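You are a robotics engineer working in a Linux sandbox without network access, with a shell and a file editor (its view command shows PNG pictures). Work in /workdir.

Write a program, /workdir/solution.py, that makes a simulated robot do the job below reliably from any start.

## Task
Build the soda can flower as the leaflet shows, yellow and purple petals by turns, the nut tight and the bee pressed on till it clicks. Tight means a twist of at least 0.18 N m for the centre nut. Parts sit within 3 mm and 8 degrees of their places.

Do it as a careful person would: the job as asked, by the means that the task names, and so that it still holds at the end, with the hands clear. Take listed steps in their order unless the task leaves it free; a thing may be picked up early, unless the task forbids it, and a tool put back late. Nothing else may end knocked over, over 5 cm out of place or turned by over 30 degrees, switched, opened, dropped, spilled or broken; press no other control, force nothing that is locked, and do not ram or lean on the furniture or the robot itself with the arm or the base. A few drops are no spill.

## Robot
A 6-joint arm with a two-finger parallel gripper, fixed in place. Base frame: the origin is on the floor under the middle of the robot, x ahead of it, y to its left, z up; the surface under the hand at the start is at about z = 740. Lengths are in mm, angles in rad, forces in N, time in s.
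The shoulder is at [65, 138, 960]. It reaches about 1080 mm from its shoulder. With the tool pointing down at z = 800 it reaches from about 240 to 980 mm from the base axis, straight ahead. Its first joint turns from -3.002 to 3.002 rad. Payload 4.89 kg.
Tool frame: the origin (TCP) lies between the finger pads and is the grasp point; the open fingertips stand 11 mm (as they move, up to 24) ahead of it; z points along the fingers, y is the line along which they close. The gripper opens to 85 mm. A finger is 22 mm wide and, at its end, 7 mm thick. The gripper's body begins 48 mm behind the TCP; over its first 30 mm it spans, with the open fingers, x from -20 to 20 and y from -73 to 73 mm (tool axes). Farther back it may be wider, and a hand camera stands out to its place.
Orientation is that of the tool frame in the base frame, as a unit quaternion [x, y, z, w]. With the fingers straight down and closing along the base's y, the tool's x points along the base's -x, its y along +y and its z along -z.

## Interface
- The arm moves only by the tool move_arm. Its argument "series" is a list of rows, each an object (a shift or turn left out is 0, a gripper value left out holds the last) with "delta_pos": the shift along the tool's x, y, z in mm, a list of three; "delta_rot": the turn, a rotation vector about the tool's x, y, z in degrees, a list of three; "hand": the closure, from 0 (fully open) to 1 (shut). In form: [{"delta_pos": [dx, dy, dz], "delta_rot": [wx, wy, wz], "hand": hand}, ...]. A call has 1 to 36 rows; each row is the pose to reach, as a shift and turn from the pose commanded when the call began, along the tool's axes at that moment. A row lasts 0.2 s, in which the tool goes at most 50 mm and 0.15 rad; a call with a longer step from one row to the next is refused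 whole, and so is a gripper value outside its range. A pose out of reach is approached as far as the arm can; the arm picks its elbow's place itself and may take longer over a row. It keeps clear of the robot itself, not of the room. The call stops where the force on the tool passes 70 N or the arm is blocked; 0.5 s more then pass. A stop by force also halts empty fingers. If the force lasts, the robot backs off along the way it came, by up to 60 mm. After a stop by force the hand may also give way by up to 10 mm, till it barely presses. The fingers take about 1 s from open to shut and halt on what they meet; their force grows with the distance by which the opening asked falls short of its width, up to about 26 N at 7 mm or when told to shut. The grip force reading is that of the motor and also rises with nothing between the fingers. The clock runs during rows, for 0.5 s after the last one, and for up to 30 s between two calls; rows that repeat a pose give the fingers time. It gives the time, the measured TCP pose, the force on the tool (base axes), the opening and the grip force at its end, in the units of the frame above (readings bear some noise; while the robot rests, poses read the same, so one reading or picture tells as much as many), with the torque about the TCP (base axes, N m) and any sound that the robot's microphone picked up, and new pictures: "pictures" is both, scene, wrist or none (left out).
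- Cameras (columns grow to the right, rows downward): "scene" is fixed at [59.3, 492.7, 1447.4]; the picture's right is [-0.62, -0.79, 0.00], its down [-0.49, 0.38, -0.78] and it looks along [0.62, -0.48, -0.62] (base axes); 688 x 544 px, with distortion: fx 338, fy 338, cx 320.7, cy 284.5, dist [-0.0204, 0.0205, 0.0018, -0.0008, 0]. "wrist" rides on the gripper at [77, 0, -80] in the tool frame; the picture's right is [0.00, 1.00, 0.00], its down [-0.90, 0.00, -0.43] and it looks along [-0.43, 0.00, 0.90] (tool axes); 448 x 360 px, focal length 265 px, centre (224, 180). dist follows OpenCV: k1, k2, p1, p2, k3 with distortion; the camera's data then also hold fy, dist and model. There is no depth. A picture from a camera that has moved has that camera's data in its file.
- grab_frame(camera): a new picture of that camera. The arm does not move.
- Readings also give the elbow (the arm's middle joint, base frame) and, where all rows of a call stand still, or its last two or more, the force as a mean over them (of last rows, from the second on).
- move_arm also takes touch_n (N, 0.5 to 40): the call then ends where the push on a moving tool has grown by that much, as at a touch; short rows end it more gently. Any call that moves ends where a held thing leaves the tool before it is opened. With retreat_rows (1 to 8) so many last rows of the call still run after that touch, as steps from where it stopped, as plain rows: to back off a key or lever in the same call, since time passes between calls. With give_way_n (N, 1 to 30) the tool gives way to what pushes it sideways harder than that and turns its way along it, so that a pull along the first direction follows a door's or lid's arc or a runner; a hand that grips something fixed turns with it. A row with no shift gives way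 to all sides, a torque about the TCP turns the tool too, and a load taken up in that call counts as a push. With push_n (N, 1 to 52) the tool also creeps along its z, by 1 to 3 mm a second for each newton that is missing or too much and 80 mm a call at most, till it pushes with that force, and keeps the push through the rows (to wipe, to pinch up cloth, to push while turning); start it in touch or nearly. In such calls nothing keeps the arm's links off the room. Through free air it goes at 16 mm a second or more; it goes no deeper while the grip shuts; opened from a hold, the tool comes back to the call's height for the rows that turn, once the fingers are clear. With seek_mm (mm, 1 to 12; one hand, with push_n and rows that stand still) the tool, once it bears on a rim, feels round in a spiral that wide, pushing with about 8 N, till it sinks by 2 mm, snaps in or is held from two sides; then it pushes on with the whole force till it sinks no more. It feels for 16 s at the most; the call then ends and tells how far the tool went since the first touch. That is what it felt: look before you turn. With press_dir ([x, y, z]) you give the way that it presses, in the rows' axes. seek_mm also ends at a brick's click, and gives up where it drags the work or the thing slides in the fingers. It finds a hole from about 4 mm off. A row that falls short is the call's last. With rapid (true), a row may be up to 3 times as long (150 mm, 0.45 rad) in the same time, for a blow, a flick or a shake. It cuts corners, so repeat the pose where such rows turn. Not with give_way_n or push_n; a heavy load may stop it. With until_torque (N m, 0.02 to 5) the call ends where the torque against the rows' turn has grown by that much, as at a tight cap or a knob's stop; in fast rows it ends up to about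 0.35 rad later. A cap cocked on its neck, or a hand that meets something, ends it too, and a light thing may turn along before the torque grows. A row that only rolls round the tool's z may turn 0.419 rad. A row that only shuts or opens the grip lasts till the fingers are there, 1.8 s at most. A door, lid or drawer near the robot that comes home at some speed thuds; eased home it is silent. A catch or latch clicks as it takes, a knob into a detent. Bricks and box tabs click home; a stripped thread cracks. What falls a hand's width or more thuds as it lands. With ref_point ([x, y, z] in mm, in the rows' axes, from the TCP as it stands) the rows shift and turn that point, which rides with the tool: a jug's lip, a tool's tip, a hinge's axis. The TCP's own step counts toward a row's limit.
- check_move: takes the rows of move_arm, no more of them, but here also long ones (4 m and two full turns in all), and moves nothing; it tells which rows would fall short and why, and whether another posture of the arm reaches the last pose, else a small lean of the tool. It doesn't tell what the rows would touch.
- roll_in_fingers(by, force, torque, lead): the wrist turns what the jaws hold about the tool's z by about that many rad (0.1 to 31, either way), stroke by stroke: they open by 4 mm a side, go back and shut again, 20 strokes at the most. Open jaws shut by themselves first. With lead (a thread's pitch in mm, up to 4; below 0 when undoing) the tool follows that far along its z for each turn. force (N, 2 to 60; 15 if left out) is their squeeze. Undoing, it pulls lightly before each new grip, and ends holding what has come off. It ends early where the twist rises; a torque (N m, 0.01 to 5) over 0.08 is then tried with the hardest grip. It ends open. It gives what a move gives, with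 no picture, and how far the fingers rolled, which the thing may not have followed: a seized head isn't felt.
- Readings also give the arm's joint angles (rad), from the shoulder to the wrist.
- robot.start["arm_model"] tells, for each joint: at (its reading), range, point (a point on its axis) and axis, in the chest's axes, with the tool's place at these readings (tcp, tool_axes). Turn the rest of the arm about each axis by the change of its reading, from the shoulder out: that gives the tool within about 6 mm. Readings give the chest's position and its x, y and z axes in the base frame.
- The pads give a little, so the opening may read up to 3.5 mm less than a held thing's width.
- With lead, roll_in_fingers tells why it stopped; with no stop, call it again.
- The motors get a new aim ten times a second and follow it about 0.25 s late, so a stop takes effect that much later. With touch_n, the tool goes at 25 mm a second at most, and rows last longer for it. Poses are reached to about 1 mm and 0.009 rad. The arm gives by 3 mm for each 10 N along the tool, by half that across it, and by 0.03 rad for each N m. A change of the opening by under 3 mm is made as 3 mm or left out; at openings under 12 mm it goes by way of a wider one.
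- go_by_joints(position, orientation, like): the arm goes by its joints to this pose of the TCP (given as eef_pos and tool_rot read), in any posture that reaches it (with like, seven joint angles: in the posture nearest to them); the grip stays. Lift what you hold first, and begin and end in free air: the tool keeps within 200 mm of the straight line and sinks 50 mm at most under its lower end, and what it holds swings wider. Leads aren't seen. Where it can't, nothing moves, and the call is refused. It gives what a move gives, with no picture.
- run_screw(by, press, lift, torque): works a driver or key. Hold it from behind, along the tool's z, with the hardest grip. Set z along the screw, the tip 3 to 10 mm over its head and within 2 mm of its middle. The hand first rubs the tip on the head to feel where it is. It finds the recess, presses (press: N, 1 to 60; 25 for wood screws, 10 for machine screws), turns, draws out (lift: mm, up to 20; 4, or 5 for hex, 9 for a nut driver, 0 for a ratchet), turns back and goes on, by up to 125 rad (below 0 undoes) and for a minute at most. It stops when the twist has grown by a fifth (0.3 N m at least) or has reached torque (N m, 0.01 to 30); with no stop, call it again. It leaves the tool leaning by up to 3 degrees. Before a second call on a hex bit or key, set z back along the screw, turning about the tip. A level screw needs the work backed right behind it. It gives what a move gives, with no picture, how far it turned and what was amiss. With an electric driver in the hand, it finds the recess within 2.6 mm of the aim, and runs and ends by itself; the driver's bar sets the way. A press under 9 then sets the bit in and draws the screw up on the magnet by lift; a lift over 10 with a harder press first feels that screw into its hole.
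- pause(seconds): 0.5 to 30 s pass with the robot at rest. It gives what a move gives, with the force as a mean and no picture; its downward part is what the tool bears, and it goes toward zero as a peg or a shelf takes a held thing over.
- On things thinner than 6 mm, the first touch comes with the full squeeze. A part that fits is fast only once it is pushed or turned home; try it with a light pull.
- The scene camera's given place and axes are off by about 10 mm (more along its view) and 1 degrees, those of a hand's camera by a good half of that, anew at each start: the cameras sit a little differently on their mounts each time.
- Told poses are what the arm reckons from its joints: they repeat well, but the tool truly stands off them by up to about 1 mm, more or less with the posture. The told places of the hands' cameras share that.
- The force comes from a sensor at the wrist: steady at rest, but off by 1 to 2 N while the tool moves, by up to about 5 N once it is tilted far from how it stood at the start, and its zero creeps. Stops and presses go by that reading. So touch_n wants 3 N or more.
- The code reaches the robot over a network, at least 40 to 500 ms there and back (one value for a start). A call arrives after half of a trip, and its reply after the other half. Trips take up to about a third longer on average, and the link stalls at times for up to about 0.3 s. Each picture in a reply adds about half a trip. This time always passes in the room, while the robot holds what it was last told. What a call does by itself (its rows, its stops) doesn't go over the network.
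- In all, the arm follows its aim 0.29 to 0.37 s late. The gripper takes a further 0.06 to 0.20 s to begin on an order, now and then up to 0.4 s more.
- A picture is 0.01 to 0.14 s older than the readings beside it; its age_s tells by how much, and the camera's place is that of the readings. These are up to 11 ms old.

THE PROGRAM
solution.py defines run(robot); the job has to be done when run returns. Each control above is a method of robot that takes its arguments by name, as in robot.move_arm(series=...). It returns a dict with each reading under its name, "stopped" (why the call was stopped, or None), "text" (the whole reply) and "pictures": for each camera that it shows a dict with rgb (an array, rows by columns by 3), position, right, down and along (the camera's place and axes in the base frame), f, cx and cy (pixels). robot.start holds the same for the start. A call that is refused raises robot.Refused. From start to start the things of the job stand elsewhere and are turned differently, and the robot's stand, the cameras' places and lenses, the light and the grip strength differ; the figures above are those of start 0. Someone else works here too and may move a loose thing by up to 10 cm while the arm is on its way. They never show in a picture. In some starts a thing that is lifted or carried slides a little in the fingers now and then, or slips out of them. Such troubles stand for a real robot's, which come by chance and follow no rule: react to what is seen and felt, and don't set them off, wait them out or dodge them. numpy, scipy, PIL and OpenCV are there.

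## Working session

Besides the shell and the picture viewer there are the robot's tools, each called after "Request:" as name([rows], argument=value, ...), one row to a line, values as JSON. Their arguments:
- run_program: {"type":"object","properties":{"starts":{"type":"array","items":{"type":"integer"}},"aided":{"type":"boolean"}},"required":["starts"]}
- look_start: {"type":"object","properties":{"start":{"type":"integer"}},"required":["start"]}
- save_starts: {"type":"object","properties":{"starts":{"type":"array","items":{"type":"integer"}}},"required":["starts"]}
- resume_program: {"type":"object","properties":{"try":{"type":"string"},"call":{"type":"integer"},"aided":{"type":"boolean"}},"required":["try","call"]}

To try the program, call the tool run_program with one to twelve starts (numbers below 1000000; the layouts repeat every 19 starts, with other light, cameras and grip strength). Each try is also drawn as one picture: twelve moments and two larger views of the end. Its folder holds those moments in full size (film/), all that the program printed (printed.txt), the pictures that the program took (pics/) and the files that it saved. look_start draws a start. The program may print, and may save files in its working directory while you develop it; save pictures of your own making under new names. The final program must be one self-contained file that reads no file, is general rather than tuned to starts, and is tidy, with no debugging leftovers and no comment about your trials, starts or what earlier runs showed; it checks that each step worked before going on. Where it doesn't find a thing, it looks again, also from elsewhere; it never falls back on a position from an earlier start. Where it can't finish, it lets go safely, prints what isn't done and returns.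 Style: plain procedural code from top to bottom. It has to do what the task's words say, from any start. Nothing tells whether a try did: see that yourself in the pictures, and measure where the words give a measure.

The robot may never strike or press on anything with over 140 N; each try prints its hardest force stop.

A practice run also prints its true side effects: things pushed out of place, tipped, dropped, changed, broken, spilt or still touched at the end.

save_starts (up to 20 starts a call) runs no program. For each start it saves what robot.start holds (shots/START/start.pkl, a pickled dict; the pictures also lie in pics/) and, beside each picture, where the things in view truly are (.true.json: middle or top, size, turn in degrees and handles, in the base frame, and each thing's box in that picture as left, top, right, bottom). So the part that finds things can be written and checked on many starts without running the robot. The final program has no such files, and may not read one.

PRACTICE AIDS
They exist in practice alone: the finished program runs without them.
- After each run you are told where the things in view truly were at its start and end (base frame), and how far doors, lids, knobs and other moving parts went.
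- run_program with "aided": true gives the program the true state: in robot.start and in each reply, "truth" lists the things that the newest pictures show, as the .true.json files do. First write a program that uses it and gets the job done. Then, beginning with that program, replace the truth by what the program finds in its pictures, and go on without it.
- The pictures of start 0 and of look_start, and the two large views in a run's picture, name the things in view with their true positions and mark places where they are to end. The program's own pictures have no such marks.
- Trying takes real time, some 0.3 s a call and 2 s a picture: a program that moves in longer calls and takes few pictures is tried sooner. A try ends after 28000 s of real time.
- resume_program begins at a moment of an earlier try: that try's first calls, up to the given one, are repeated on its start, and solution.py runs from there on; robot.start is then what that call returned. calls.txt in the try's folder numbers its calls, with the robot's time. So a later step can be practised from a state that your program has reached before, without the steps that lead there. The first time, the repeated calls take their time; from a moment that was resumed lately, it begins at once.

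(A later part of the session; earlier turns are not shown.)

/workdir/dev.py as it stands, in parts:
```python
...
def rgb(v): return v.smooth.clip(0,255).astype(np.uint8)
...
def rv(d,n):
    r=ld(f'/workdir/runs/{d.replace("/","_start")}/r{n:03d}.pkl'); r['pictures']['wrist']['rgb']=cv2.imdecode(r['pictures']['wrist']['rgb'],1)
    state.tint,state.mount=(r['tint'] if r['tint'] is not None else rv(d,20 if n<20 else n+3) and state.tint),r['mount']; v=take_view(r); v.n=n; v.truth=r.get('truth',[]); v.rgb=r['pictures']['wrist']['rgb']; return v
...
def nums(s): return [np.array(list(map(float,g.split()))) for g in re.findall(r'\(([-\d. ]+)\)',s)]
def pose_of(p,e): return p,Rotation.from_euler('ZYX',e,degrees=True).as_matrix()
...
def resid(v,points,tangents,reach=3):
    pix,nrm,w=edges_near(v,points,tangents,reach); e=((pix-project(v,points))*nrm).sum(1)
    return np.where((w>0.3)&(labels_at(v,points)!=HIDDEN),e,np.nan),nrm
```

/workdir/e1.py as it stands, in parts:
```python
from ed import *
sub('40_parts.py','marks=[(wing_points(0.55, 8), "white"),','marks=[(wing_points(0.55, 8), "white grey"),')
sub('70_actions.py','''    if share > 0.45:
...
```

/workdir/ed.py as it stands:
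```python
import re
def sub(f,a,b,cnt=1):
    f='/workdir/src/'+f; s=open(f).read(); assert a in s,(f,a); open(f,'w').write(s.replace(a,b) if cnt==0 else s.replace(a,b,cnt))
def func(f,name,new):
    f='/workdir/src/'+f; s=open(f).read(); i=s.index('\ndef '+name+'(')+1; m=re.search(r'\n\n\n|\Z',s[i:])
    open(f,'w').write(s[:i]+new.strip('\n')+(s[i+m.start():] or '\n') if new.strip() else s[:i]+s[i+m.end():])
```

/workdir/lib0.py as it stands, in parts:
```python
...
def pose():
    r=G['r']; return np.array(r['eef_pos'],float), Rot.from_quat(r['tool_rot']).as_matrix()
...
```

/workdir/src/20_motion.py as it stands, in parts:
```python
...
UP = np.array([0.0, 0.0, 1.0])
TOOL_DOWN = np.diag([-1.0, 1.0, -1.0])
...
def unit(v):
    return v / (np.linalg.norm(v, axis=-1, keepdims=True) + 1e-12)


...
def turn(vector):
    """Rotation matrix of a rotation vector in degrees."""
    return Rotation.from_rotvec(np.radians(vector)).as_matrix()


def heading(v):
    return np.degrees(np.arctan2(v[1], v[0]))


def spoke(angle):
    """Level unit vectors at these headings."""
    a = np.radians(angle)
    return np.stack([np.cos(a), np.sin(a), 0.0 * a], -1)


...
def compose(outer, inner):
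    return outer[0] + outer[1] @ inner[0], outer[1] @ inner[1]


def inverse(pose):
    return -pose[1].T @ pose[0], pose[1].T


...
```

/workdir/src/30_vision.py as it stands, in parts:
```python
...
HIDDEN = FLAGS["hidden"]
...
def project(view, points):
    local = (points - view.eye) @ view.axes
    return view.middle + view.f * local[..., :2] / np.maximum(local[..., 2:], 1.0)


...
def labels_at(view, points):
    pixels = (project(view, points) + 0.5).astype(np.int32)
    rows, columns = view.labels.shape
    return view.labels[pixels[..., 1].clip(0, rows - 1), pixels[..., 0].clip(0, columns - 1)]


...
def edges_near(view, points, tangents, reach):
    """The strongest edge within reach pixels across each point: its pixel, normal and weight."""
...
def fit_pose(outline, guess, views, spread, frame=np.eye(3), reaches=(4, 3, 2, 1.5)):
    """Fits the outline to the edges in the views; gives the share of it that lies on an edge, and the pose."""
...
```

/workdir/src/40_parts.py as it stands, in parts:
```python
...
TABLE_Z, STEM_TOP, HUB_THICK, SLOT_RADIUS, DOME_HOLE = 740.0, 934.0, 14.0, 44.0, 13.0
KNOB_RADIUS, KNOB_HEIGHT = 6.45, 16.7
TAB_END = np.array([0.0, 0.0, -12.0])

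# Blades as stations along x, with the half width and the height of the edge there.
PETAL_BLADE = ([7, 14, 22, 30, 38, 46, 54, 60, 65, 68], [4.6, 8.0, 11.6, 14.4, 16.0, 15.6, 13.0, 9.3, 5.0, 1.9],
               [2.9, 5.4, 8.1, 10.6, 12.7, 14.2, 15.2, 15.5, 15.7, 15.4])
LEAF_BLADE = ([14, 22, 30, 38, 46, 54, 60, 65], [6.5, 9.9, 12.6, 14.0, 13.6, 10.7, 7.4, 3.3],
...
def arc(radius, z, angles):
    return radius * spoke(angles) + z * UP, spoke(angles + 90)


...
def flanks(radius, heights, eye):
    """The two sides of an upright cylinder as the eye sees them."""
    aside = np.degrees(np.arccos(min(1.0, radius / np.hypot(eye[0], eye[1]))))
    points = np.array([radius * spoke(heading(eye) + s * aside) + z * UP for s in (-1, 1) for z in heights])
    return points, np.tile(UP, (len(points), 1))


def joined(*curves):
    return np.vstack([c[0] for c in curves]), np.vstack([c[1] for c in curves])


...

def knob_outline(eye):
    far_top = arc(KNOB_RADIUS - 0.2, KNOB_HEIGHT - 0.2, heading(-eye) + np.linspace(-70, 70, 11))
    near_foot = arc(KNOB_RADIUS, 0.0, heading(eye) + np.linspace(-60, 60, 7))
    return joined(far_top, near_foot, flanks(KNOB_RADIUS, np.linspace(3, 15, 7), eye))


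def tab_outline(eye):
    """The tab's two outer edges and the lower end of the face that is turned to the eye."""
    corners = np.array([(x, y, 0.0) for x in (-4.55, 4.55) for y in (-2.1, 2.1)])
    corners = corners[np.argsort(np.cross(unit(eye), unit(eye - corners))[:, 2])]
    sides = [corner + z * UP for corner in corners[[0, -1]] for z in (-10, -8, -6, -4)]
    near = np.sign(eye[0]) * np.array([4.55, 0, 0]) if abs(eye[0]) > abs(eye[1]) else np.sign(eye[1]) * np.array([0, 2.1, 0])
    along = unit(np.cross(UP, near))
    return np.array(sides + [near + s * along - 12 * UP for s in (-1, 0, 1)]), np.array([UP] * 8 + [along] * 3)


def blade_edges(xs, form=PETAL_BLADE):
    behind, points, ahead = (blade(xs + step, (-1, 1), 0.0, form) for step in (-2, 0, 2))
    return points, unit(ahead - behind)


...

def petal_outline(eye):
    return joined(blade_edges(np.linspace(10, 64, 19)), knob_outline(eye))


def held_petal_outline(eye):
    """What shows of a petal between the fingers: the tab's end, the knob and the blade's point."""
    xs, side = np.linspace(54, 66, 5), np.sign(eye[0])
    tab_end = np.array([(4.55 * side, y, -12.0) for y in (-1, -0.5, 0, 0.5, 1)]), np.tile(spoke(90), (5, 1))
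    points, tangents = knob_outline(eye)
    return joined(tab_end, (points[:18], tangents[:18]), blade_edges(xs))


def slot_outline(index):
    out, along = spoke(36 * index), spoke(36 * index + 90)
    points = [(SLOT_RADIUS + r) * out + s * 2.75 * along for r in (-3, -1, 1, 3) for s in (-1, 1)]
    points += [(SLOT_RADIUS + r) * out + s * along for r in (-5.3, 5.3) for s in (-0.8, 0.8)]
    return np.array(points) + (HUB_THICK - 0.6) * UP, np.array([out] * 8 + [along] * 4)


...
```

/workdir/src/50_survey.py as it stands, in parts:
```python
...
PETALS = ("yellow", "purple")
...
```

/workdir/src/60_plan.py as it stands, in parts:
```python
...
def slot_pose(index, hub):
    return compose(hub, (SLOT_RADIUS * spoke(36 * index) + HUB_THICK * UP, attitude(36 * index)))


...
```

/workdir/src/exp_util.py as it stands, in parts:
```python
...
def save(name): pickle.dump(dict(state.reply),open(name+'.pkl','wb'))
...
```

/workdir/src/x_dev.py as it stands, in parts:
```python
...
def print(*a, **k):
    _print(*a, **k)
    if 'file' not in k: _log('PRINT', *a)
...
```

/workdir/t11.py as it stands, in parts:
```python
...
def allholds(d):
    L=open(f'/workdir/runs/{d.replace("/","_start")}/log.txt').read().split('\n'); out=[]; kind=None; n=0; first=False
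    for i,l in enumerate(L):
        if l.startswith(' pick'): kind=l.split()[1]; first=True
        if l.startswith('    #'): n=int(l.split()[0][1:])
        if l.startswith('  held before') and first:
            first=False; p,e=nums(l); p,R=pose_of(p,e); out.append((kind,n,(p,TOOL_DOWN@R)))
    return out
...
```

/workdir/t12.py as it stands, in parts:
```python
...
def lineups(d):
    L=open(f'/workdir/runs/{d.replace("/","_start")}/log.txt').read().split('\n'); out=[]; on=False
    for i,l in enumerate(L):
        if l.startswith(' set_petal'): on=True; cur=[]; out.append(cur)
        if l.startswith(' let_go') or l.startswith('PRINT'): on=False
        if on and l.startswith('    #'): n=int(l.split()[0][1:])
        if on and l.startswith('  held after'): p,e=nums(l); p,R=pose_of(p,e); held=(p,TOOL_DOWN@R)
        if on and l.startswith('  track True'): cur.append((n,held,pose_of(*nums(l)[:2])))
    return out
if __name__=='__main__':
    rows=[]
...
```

View /workdir/v/a.png

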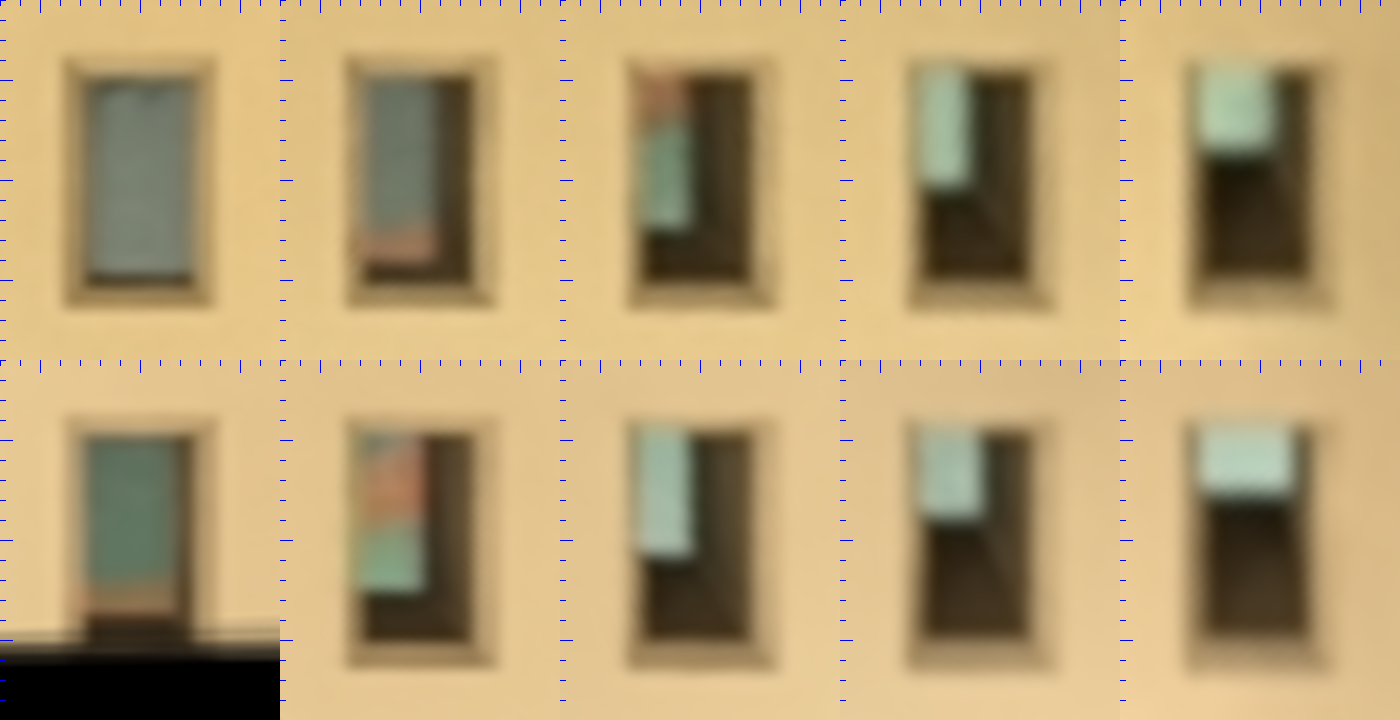

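```bash
cd /workdir && cat > t13.py <<'EOF'
from t12 import *
import sys
for d in sys.argv[1:]:
    L=open(f'/workdir/runs/{d.replace("/","_start")}/log.txt').read().split('\n'); Z=[];T=[];H=[];X=[]; kind=None
    for i,l in enumerate(L):
        if l.startswith('  calib'): cal=l.split(')',1)[1] if 0 else l[l.rindex('('):]
        if l.startswith(' pick'): kind=l.split()[1]; first=True
        if l.startswith('  recheck') and kind in PETALS: last=nums(L[i-1])[:2]
        if l.startswith(' set_petal'):
            (Z if abs(last[0][2]-760)<1.8 and last[1][1]<8 else T if abs(last[1][1]-22)<2 else []).append(last[0][2])
        if l.startswith('  held before'): b=nums(l)[0]
        if l.startswith('  held after') and kind in PETALS and first: first=False; a=nums(l)[0]; X.append((a-b)[0]+0.7*(a-b)[2])
    H=[c[-1][2][0][2] for c in lineups(d) if c]
    f=lambda A:'%.2f±%.2f'%(np.mean(A),np.std(A)) if len(A) else '-'
    print(d,cal,'rack',f(Z),'table',f(T),'hub',f(H),'inhand',f(X))
EOF
python3 t13.py 022/{4,8,12,13,15,0} 023/{22,24,44,26,46,29,31,32,34}
```

```text
022/4 (2.98 1.11 -0.72 -0.17 -0.22 -0.21) rack - table - hub - inhand 0.12±0.29
022/8 (-2.43 0.33 0.55 -0.19 -0.02 -0.03) rack - table - hub - inhand -0.09±0.24
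022/12 (-5.52 -2.51 -9.61 0.15 0.21 0.49) rack - table - hub - inhand 0.16±0.21
022/13 (-0.51 2.54 11.66 -0.33 -0.42 0.00) rack - table - hub - inhand -0.02±0.21
022/15 (8.35 -2.30 5.36 -0.08 0.41 0.28) rack - table - hub - inhand 0.12±0.27
022/0 (-3.38 0.85 3.20 -0.07 -0.02 -0.28) rack - table - hub - inhand 0.04±0.36
023/22 (2.05 6.30 24.60 0.04 -0.08 0.02) rack 760.18±0.21 table 752.64±0.21 hub 879.03±0.12 inhand 0.10±0.19
023/24 (2.71 -0.31 1.42 -0.59 0.08 0.79) rack 760.12±0.04 table 752.27±0.13 hub 879.04±0.14 inhand 0.23±0.42
023/44 (5.49 -2.50 1.40 0.00 0.53 -0.03) rack 760.06±0.12 table 752.43±0.31 hub 878.86±0.11 inhand 0.14±0.59
023/26 (0.81 3.70 10.40 -0.03 0.16 -0.50) rack 760.28±0.23 table 752.80±0.00 hub 879.62±0.15 inhand -0.12±0.25
023/46 (0.97 0.47 6.42 -0.28 -0.08 0.02) rack 760.24±0.14 table 752.53±0.17 hub 879.03±0.12 inhand -0.02±0.33
023/29 (2.78 4.28 10.83 0.02 0.04 -0.45) rack 760.11±0.12 table 752.37±0.21 hub 879.26±0.12 inhand 0.06±0.20
023/31 (-0.34 -1.43 -13.72 0.25 -0.15 0.62) rack 759.73±0.10 table 751.80±0.30 hub 878.74±0.12 inhand -0.20±0.34
023/32 (2.66 -1.10 -12.42 -0.43 0.28 0.29) rack 760.03±0.05 table 752.45±0.17 hub 878.80±0.16 inhand -0.05±0.29
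023/34 (11.01 -0.38 6.22 0.25 -0.23 0.02) rack 760.02±0.23 table 752.55±0.45 hub 879.01±0.07 inhand 0.19±0.15
```

```bash
cd /workdir && cat > t14.py <<'EOF'
from dev import *
def lineups(d):
    L=open(f'/workdir/runs/{d.replace("/","_start")}/log.txt').read().split('\n'); out=[]; on=False
    for i,l in enumerate(L):
        if l.startswith('STEP'): on=l.split()[2] in PETALS; cur=[]; kind=l.split()[2]
        if on and l.startswith('VARIANT'): out.append((cur,l)); on=False
        if on and l.startswith('    #'): n=int(l.split()[0][1:])
        if on and l.startswith('  held after'): p,e=nums(l); p,R=pose_of(p,e); held=(p,TOOL_DOWN@R)
        if on and l.startswith('  track True'): cur.append((n,held,pose_of(*nums(l)[:2])))
    return out
def rect(v,pose,o,a,b,ra,rb,s=.08):
    g=np.stack(np.meshgrid(np.arange(*ra,s),np.arange(*rb,s)),-1); P=pose[0]+(np.array(o)+g[...,0:1]*np.array(a)+g[...,1:2]*np.array(b))@pose[1].T
    px=project(v,P).astype(np.float32); im=cv2.remap(v.rgb.astype(np.float32),px[...,0],px[...,1],cv2.INTER_CUBIC)
    return np.clip(im*230/np.percentile(im,95),0,255).astype(np.uint8).copy()
if __name__=='__main__':
    import sys
    ims=[]
    for d in sys.argv[1:]:
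        A=[];B=[]
        for cur,l in lineups(d)[:10]:
            k=int(l.split()[2][1:]); n,held,hub=cur[-2]; v=rv(d,n); sp=slot_pose(k,hub)
            im=rect(v,sp,(0,0,-1),(0,1,0),(1,0,0),(-5.6,5.6),(-8,0))
            for x,y in ((-2.75,-5.3),(2.75,-5.3),(-2.75,-2),(2.75,-2)): cv2.drawMarker(im,(int((x+5.6)/.08),int((y+8)/.08)),(255,0,0),0,9)
            A.append(im)
            im=rect(v,compose((v.p,v.R),held),(-4.55,0,0),(0,1,0),(0,0,1),(-5.6,5.6),(-16,0))
            for x,y in ((-2.1,-12),(2.1,-12),(-2.1,-6),(2.1,-6)): cv2.drawMarker(im,(int((x+5.6)/.08),int((y+16)/.08)),(255,0,0),0,9)
            B.append(im)
        ims.append(np.vstack([np.hstack(A),np.hstack(B)]))
    from PIL import Image
    Image.fromarray(np.vstack(ims)).save('v/a.png')
EOF
python3 t14.py 022/13 022/4 022/0 022/8
```

```text
(no output)
```

View /workdir/v/a.png

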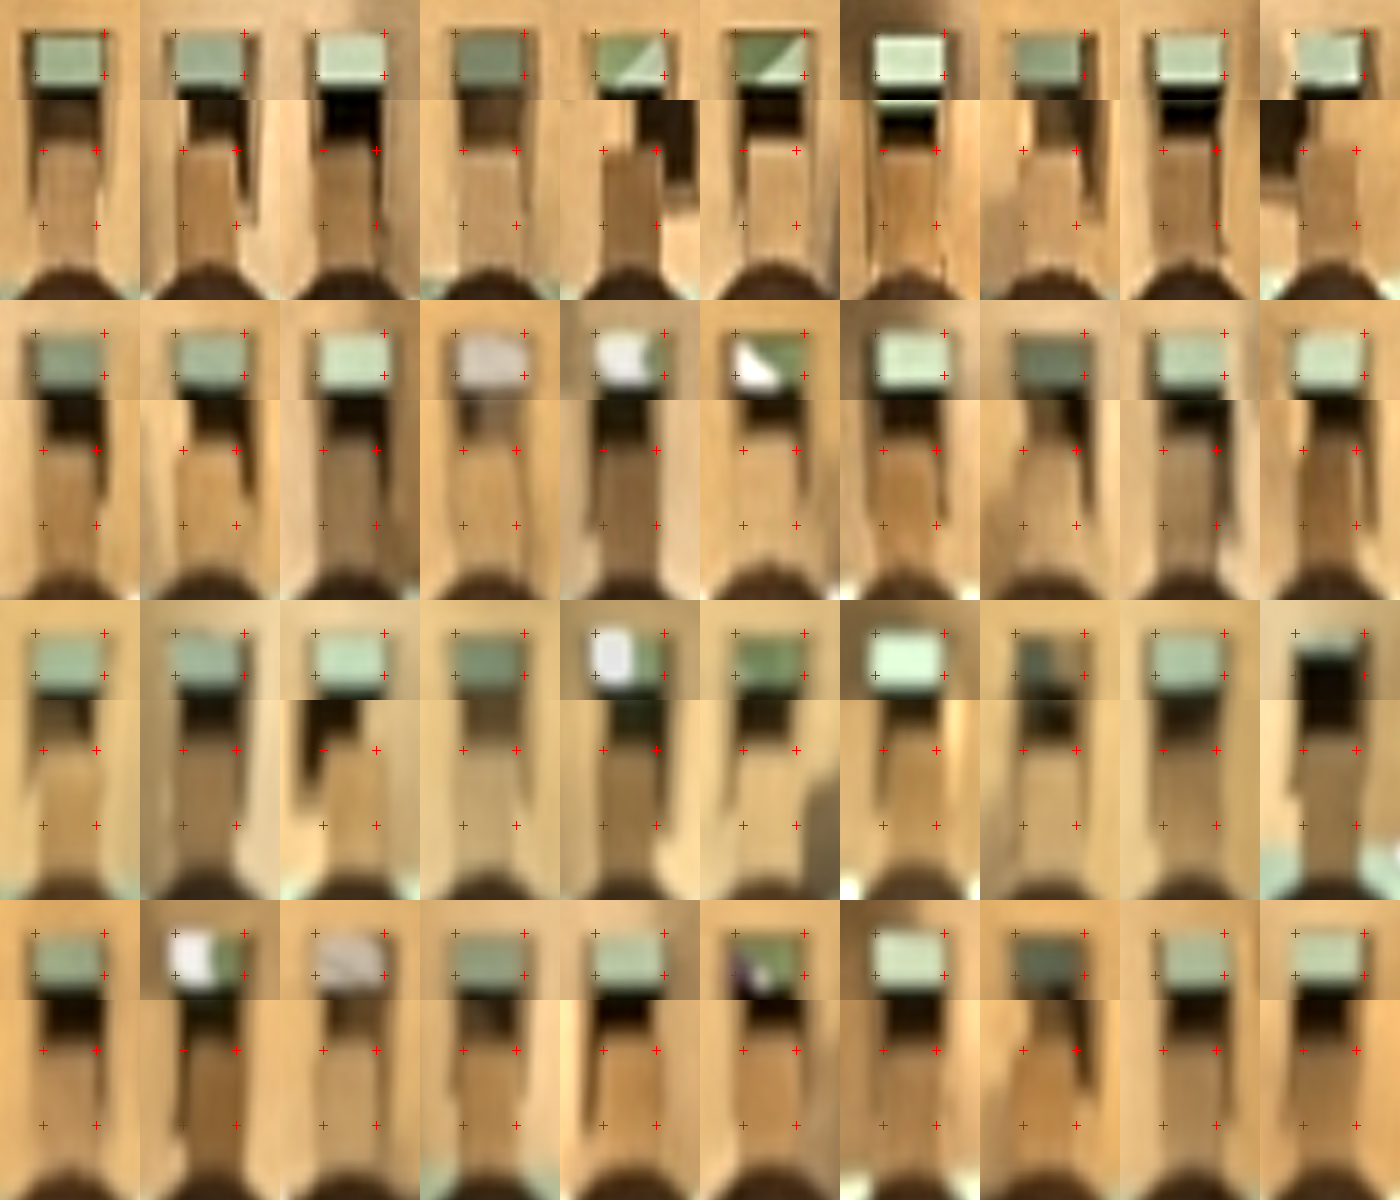

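```bash
cd /workdir && cat > t15.py <<'EOF'
from t14 import *
import sys
def picks(d):
    L=open(f'/workdir/runs/{d.replace("/","_start")}/log.txt').read().split('\n'); out=[]
    for i,l in enumerate(L):
        if l.startswith(' pick'): kind=l.split()[1]; ns=[]; c=0
        if l.startswith('    #') and 'PIC' in l and 'ns' in dir(): ns.append(int(l.split()[0][1:]))
        if l.startswith('  recheck') and kind in PETALS:
            c+=1
            if c==2 and len(ns)==3: out.append((kind,list(ns),pose_of(*nums(L[i-1])[:2])))
    return out
if __name__=='__main__':
    A={'table':[],'rack':[]};E=[]
    for s in (22,24,44,26,46,29,31,32,34):
        d=f'023/{s}'
        for kind,ns,pose in picks(d):
            v=rv(d,ns[0]); e=pose[1].T@(v.eye-pose[0]); pit=np.degrees(np.arcsin(-pose[1][2,0]))
            if abs(pit-22)<2 and abs(e[1])>70 :
                im=rect(v,pose,(0,2.25*np.sign(e[1]),0),(1,0,0),(0,0,1),(-12,12),(-16,24),.05); A['table'].append(im); E.append(e*[1,np.sign(e[1]),1])
    print(len(E),np.mean(E,0),np.std(E,0))
    ims=[]
    E=np.array(E); o=np.argsort(E[:,0])
    for grp in (o[:len(o)//2],o[len(o)//2:]):
        print(E[grp].mean(0))
        im=np.mean([A['table'][i] for i in grp],0).astype(np.uint8).copy()
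        for x in (-4.55,4.55):
            for z in (-12,-6): cv2.drawMarker(im,(int((x+12)/.05),int((z+16)/.05)),(255,0,0),0,13)
        for x in (-6.45,6.45): cv2.drawMarker(im,(int((x+12)/.05),int((8+16)/.05)),(255,0,0),0,13)
        ims.append(im[::-1])
    from PIL import Image
    Image.fromarray(np.hstack(ims)).save('v/a.png')
EOF
python3 t15.py
```

```text
31 [ -6.01357345 106.99008906 130.96388728] [17.75154525 13.34243462 15.64000769]
[-20.27665695 109.05435297 130.84574593]
[  7.35806734 105.05484164 131.07464481]
```

View /workdir/v/a.png

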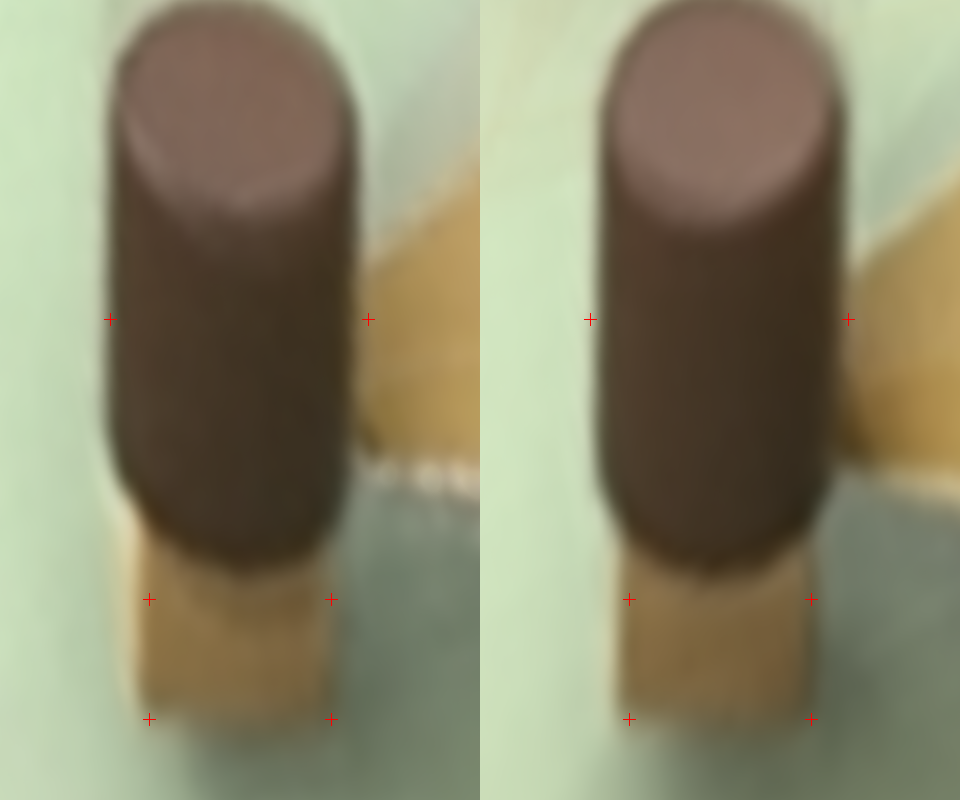

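```bash
cd /workdir; cat > t16.py <<'EOF'
from t15 import *
XS=np.array(PETAL_BLADE[0],float)
names=['kr','kh','ktop','kfoot','tx','ty','tz']+['w%d'%x for x in XS]+['h%d'%x for x in XS]
th0=np.r_[6.3,16.5,6.25,6.3,4.9,2.3,12.0,PETAL_BLADE[1],PETAL_BLADE[2]]
def model(th,eye,held=False,rack=False):
    kr,kh,kt,kf,tx,ty,tz=th[:7]; form=(XS,th[7:17],th[17:27])
    far=arc(kt,kh,heading(-eye)+np.linspace(-70,70,11)); foot=arc(kf,0.,heading(eye)+np.linspace(-60,60,7))
    fl=flanks(kr,np.linspace(3,15,7),eye)
    c=np.array([(x,y,0.) for x in (-tx,tx) for y in (-ty,ty)]); c0=np.array([(x,y,0.) for x in (-4.9,4.9) for y in (-2.3,2.3)])
    c=c[np.argsort(np.cross(unit(eye),unit(eye-c0))[:,2])]
    sides=np.array([k+z*UP for k in c[[0,-1]] for z in (-11,-10,-9,-8,-7,-6)]),np.tile(UP,(12,1))
    if abs(eye[0])>abs(eye[1]): end=np.array([(np.sign(eye[0])*tx,y,-tz) for y in np.linspace(-1,1,5)]),np.tile(spoke(90),(5,1))
    else: end=np.array([(x,np.sign(eye[1])*ty,-tz) for x in np.linspace(-3,3,5)]),np.tile(spoke(0),(5,1))
    if held: return joined(end,sides,far,foot,blade_edges(np.linspace(54,66,5),form))
    parts=[blade_edges(np.linspace(10,64,19),form),far,foot,fl]
    if not rack and np.hypot(eye[0],eye[1])>0.55*eye[2]: parts+=[sides,end]
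    return joined(*parts)
def build_data():
    D=[]
    for s in (22,24,44,26,46,29,31,32,34,20,36):
        d=f'023/{s}'
        for kind,ns,pose in picks(d):
            pit=np.degrees(np.arcsin(-pose[1][2,0]))
            if abs(pit-22)<2.5 or abs(pit-3)<2.5: D.append([[rv(d,n) for n in ns],pose,pit<10,d])
    return D
D=build_data(); th=th0.copy()
def upd(pose,x): return pose[0]+x[:3],turn(x[3:])@pose[1]
for it,reach in enumerate((2,2,1.5,1.5,1.5,1.5)):
    H=np.diag(1/np.r_[[.5]*7,[.5]*10,[1.5]*10]**2); g=H@(th0-th); back=[]; R2=[]
    for inst in D:
        views,pose,rack,d=inst; J=[];r=[];W=[]
        for v in views:
            eye=pose[1].T@(v.eye-pose[0]); P,T=model(th,eye,False,rack); Pw=P@pose[1].T+pose[0]
            pix,nrm,w=edges_near(v,Pw,T@pose[1].T,reach); w=w*(labels_at(v,Pw)!=HIDDEN)
            f=lambda P,pose:(project(v,P@pose[1].T+pose[0])*nrm).sum(1)
            f0=f(P,pose); e=(pix*nrm).sum(1)-f0
            J.append(np.column_stack([(f(P,upd(pose,.01*k))-f0)*100 for k in np.eye(6)]+[(f(model(th+.01*k,eye,False,rack)[0],pose)-f0)*100 for k in np.eye(len(th))])); r.append(e); W.append(w/(1+(e/.4)**2))
        J=np.vstack(J); r=np.concatenate(r); W=np.concatenate(W)/.3**2; A=J.T*W@J; b=J.T@(W*r); Ai=np.linalg.inv(A[:6,:6]+np.eye(6)*.01)
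        H+=A[6:,6:]-A[6:,:6]@Ai@A[:6,6:]; g+=b[6:]-A[6:,:6]@Ai@b[:6]; back.append((Ai,A[:6,6:],b[:6])); R2.append(abs(r[W>0]))
    dth=np.linalg.solve(H,g); th+=dth
    for inst,(Ai,B,b) in zip(D,back): inst[1]=upd(inst[1],Ai@(b-B@dth))
    print(it,np.round(th[:7],2),'med',np.round(np.median(np.concatenate(R2)),3))
print('sd',np.round(np.sqrt(np.diag(np.linalg.inv(H)))[:7],2)); print('w',np.round(th[7:17],2).tolist()); print('h',np.round(th[17:],2).tolist())
for rack in (0,1):
    A=np.array([(i[1][0][2],*Rotation.from_matrix(i[1][1]).as_euler('ZYX',degrees=True)[1:]) for i in D if i[2]==rack]); print(rack,len(A),A.mean(0).round(2),A.std(0).round(2))
T=[t['tilt'] for i in D for t in i[0][0].truth if 'petal' in t['name'] and t['centre'][2]<770]; print(np.unique(T,return_counts=True))
EOF
time python3 t16.py
```

```text
0 [ 6.29 16.41  6.29  6.27  4.84  2.36 11.84] med 0.235
1 [ 6.28 16.41  6.3   6.24  4.81  2.39 11.75] med 0.214
2 [ 6.27 16.42  6.3   6.23  4.78  2.39 11.71] med 0.205
3 [ 6.27 16.43  6.3   6.22  4.77  2.4  11.69] med 0.204
4 [ 6.26 16.44  6.3   6.22  4.77  2.4  11.67] med 0.204
5 [ 6.26 16.44  6.3   6.21  4.76  2.4  11.66] med 0.204
sd [0.   0.04 0.01 0.01 0.01 0.02 0.05]
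w [5.13, 7.69, 11.58, 14.48, 16.04, 15.67, 13.18, 9.52, 5.32, 1.9]
h [3.11, 5.84, 8.47, 11.06, 13.22, 14.9, 15.85, 16.29, 16.48, 15.4]
0 37 [ 7.5241e+02  2.2410e+01 -1.2000e-01] [0.32 0.19 0.67]
1 70 [7.5978e+02 3.4400e+00 4.9000e-01] [1.35 0.33 0.78]
(array([  1,   3,   6,   8,  22,  37,  90, 179]), array([  5, 288,   1,   9, 123,   9, 256,  80]))
real	0m50.527s
user	0m57.872s
sys	0m2.009s
```

```bash
cd /workdir && cat > e2.py <<'EOF'
from ed import *
sub('40_parts.py','''KNOB_RADIUS, KNOB_HEIGHT = 6.45, 16.7
TAB_END = np.array([0.0, 0.0, -12.0])
''','''KNOB_RADIUS, KNOB_HEIGHT = 6.27, 16.45
TAB = np.array([4.77, 2.4, -11.7])
TAB_END = TAB * UP
''')
sub('40_parts.py','''[4.6, 8.0, 11.6, 14.4, 16.0, 15.6, 13.0, 9.3, 5.0, 1.9],
               [2.9, 5.4, 8.1, 10.6, 12.7, 14.2, 15.2, 15.5, 15.7, 15.4])''','''[5.1, 7.7, 11.6, 14.5, 16.05, 15.7, 13.2, 9.5, 5.3, 2.2],
               [3.1, 5.85, 8.45, 11.05, 13.2, 14.9, 15.85, 16.3, 16.5, 16.5])''')
func('40_parts.py','knob_outline','''
def knob_rims(eye):
    far_top = arc(KNOB_RADIUS, KNOB_HEIGHT, heading(-eye) + np.linspace(-70, 70, 11))
    return joined(far_top, arc(KNOB_RADIUS, 0.0, heading(eye) + np.linspace(-60, 60, 7)))


def knob_outline(eye):
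    return joined(knob_rims(eye), flanks(KNOB_RADIUS, np.linspace(3, 15, 7), eye))
''')
func('40_parts.py','tab_outline','''
def tab_outline(eye):
    """The tab's two outer edges and the lower end of the face that is turned to the eye, as far as the knob leaves them in sight."""
    corners = np.array([TAB * (x, y, 0) for x in (-1, 1) for y in (-1, 1)])
    corners = corners[np.argsort(np.cross(unit(eye), unit(eye - corners))[:, 2])]
    sides = [corner + z * UP for corner in corners[[0, -1]] for z in np.linspace(-10.5, -5, 6)]
    near = TAB * np.sign(eye) * ((1, 0, 0) if abs(eye[0]) > abs(eye[1]) else (0, 1, 0))
    along = np.cross(UP, unit(near))
    points = np.array(sides + [near + TAB_END + s * along * TAB for s in np.linspace(-0.5, 0.5, 9)])
    passing = points - (eye - points) * points[:, 2:] / np.maximum(eye[2] - points[:, 2:], 1e-6)
    seen = np.hypot(passing[:, 0], passing[:, 1]) > KNOB_RADIUS + 0.8
    return points[seen], np.array([UP] * 12 + [along] * 9)[seen]
''')
func('40_parts.py','petal_outline','''
def petal_outline(eye):
    return joined(blade_edges(np.linspace(10, 64, 19)), knob_outline(eye))
''')
func('40_parts.py','held_petal_outline','''
def held_petal_outline(eye):
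    """What shows of a petal between the fingers: the tab, the knob's rims and the blade's point."""
    return joined(tab_outline(eye), knob_rims(eye), blade_edges(np.linspace(54, 66, 5)))
''')
sub('40_parts.py','(HUB_THICK - 0.6) * UP','(HUB_THICK - 0.9) * UP')
EOF
python3 e2.py; cat > t17.py <<'EOF'
from t15 import *
def toolof(d,n):
    for l in open(f'/workdir/runs/{d.replace("/","_start")}/log.txt'):
        if l.startswith('    #%d '%n): return nums(l)[0]
def steps(d):
    L=open(f'/workdir/runs/{d.replace("/","_start")}/log.txt').read().split('\n'); out=[]; S=None
    for i,l in enumerate(L):
        if l.startswith('STEP'): S=SimpleNamespace(kind=l.split()[2],ns=[],held=[],hub=[],pose=None) if l.split()[2] in PETALS else None
        if not S: continue
        if l.startswith('    #') and 'PIC' in l: S.ns.append(int(l.split()[0][1:]))
        if l.startswith('  recheck'): S.pose=pose_of(*nums(L[i-1])[:2])
        if l.startswith('  held'): p,e=nums(l); p,R=pose_of(p,e); S.held.append((p,TOOL_DOWN@R))
        if l.startswith('  track True'): S.hub.append(pose_of(*nums(l)[:2]))
        if l.startswith('VARIANT'): S.line=l; out.append(S); S=None
    return [S for S in out if len(S.ns)==5]
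if __name__=='__main__':
  for d in sys.argv[1:]:
    R=[]
    for S in steps(d):
        V=[rv(d,n) for n in S.ns]
        grasp=compose(S.pose,inverse(S.held[0]))
        _,pose=fit_pose(petal_outline,S.pose,V[:3],[4,4,3,5,5,6],reaches=(2,1.5,1.5))
        held=compose(inverse(grasp),pose); held=(held[0]*[1,0,1],held[1]); tips=[]
        old=S.held[-1]; old=old[0]+old[1]@[0,0,-12]
        for v in V[3:]:
            tool=v.p,v.R; g=compose(tool,(held[0],old_R:=S.held[-1][1]))
            sh,po=fit_pose(held_petal_outline,g,[v],[1.5,.4,.4,.4,2,3],v.R,reaches=(2,1.5,1.5)); h=compose(inverse(tool),po); tips.append(h[0]+h[1]@TAB_END)
            P,T=tab_outline(po[1].T@(v.eye-po[0])); e,_=resid(v,P@po[1].T+po[0],T@po[1].T,1.5)
        R.append([*(np.mean(tips,0)-old),*(tips[0]-tips[1]),*np.mean(tips,0),np.nanmean(e[-9:]),np.nanmean(e[:-9]),sh])
    R=np.array(R); print(d,len(R),'new-old',R[:,:3].mean(0).round(2),R[:,:3].std(0).round(2),'v1-v2 sd',R[:,3:6].std(0).round(2),'tip',R[:,6:9].mean(0).round(2),R[:,6:9].std(0).round(2),'res',np.nanmean(R[:,9:],0).round(2))
EOF
python3 t17.py 022/{4,8,12,13,15,0} 023/{22,24,44,31,34} 2>&1 | grep -v Warn
```

```text
  R.append([*(np.mean(tips,0)-old),*(tips[0]-tips[1]),*np.mean(tips,0),np.nanmean(e[-9:]),np.nanmean(e[:-9]),sh])
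022/4 10 new-old [ 0.19 -0.07 -0.2 ] [0.11 0.08 0.16] v1-v2 sd [0.24 0.1  0.07] tip [ 0.32 -0.16 42.49] [0.3  0.1  0.35] res [-0.    0.39  0.93]
022/8 10 new-old [ 0.25  0.1  -0.15] [0.17 0.13 0.16] v1-v2 sd [0.23 0.25 0.07] tip [ 0.27  0.05 42.38] [0.41 0.08 0.27] res [ 0.14 -0.6   0.82]
022/12 10 new-old [ 0.22 -0.01 -0.18] [0.22 0.13 0.15] v1-v2 sd [0.26 0.22 0.07] tip [ 2.200e-01 -2.000e-02  4.246e+01] [0.26 0.13 0.19] res [ 0.22 -0.2   0.92]
022/13 10 new-old [ 0.17 -0.06 -0.11] [0.23 0.1  0.3 ] v1-v2 sd [0.28 0.27 0.1 ] tip [2.200e-01 2.000e-02 4.235e+01] [0.26 0.09 0.38] res [ 0.15 -0.06  0.87]
022/15 10 new-old [ 0.13 -0.05 -0.24] [0.29 0.09 0.18] v1-v2 sd [0.43 0.15 0.06] tip [ 0.44 -0.1  42.23] [0.33 0.08 0.16] res [0.2  0.42 0.88]
022/0 10 new-old [ 0.26  0.14 -0.16] [0.15 0.14 0.12] v1-v2 sd [0.29 0.13 0.06] tip [ 0.7   0.1  42.63] [1.01 0.13 0.23] res [ 0.08 -0.51  0.87]
023/22 10 new-old [ 0.18 -0.01 -0.25] [0.28 0.18 0.33] v1-v2 sd [0.39 0.15 0.1 ] tip [4.100e-01 3.000e-02 4.237e+01] [0.34 0.13 0.22] res [0.21 0.12 0.84]
023/24 10 new-old [ 0.08  0.01 -0.3 ] [0.2  0.11 0.14] v1-v2 sd [0.46 0.06 0.06] tip [ 1.18 -0.08 42.53] [1.12 0.11 0.31] res [0.18 0.07 0.9 ]
023/44 10 new-old [ 0.12 -0.04 -0.22] [0.2  0.11 0.25] v1-v2 sd [0.32 0.15 0.07] tip [ 0.32  0.08 42.72] [0.57 0.1  0.31] res [0.28 0.23 0.78]
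023/31 10 new-old [ 0.14 -0.02 -0.11] [0.21 0.15 0.18] v1-v2 sd [0.43 0.18 0.06] tip [ 0.29  0.07 42.32] [0.43 0.14 0.31] res [0.11 0.17 0.85]
023/34 10 new-old [ 0.17 -0.09 -0.25] [0.19 0.19 0.22] v1-v2 sd [0.51 0.21 0.08] tip [7.100e-01 1.000e-02 4.238e+01] [0.59 0.1  0.18] res [0.12 0.33 0.85]
```

```bash
cd /workdir && cat > t18.py <<'EOF'
from t17 import *
for d in sys.argv[1:]:
    R=[]
    for S in steps(d):
        k=int(S.line.split()[2][1:]); a,b=(slot_pose(k,h) for h in S.hub[:2]); row=list(b[1].T@(a[0]-b[0]))
        for n,sp in zip(S.ns[3:],(a,b)):
            v=rv(d,n); e=sp[1].T@(v.eye-sp[0])
            xs=[-4.3,-3.6,-2.9] 
            P=np.array([(x,s*2.75,-.9) for s in (-1,1) for x in xs]); r,nr=resid(v,P@sp[1].T+sp[0],np.tile(sp[1][:,0],(6,1)),1.5)
            sg=np.sign(((project(v,sp[0]+sp[1][:,1])-project(v,sp[0]))*nr[0]).sum()); row+=[sg*np.nanmean(r)*np.linalg.norm(e)/v.f]
        R.append(row)
    R=np.array(R); print(d,'v1-v2',R[:,:3].mean(0).round(2),R[:,:3].std(0).round(2),'slot y resid mean',np.nanmean(R[:,3:],0).round(2),'sd',np.nanstd(R[:,3:],0).round(2),'corr %.2f'%np.corrcoef(np.nan_to_num(R[:,3:]).T)[0,1])
EOF
python3 t18.py 022/{4,8,12,13,15,0} 023/{22,24,44,31,34} 2>&1 | grep -v -i "Warn\|row+="
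```

```text
022/4 v1-v2 [0.08 0.06 0.  ] [0.19 0.15 0.15] slot y resid mean [ 0.09 -0.01] sd [0.22 0.17] corr 0.28
022/8 v1-v2 [-0.04  0.12 -0.07] [0.16 0.43 0.13] slot y resid mean [-0.06 -0.15] sd [0.22 0.18] corr -0.07
022/12 v1-v2 [-0.02 -0.05 -0.01] [0.14 0.23 0.16] slot y resid mean [-0.28 -0.29] sd [0.12 0.1 ] corr 0.75
022/13 v1-v2 [ 0.07  0.52 -0.13] [0.13 1.76 0.12] slot y resid mean [-0.13 -0.08] sd [0.19 0.12] corr -0.11
022/15 v1-v2 [-0.02  0.   -0.03] [0.19 0.2  0.1 ] slot y resid mean [0.05 0.22] sd [0.32 0.26] corr 0.27
022/0 v1-v2 [ 0.01 -0.08 -0.03] [0.19 0.32 0.09] slot y resid mean [ 0.02 -0.18] sd [0.19 0.24] corr -0.01
023/22 v1-v2 [ 0.05 -0.09  0.05] [0.19 0.23 0.16] slot y resid mean [-0.01  0.01] sd [0.17 0.21] corr -0.12
023/24 v1-v2 [-0.01  0.16 -0.02] [0.18 0.4  0.15] slot y resid mean [0.05 0.07] sd [0.2 0.3] corr 0.20
023/44 v1-v2 [-0.    0.13  0.09] [0.17 0.18 0.16] slot y resid mean [0.04 0.05] sd [0.2  0.25] corr 0.51
023/31 v1-v2 [ 0.03 -0.09  0.05] [0.13 0.15 0.11] slot y resid mean [-0.11 -0.12] sd [0.17 0.21] corr 0.37
023/34 v1-v2 [ 0.07 -0.37  0.07] [0.16 0.46 0.13] slot y resid mean [0.08 0.11] sd [0.26 0.3 ] corr 0.32
```

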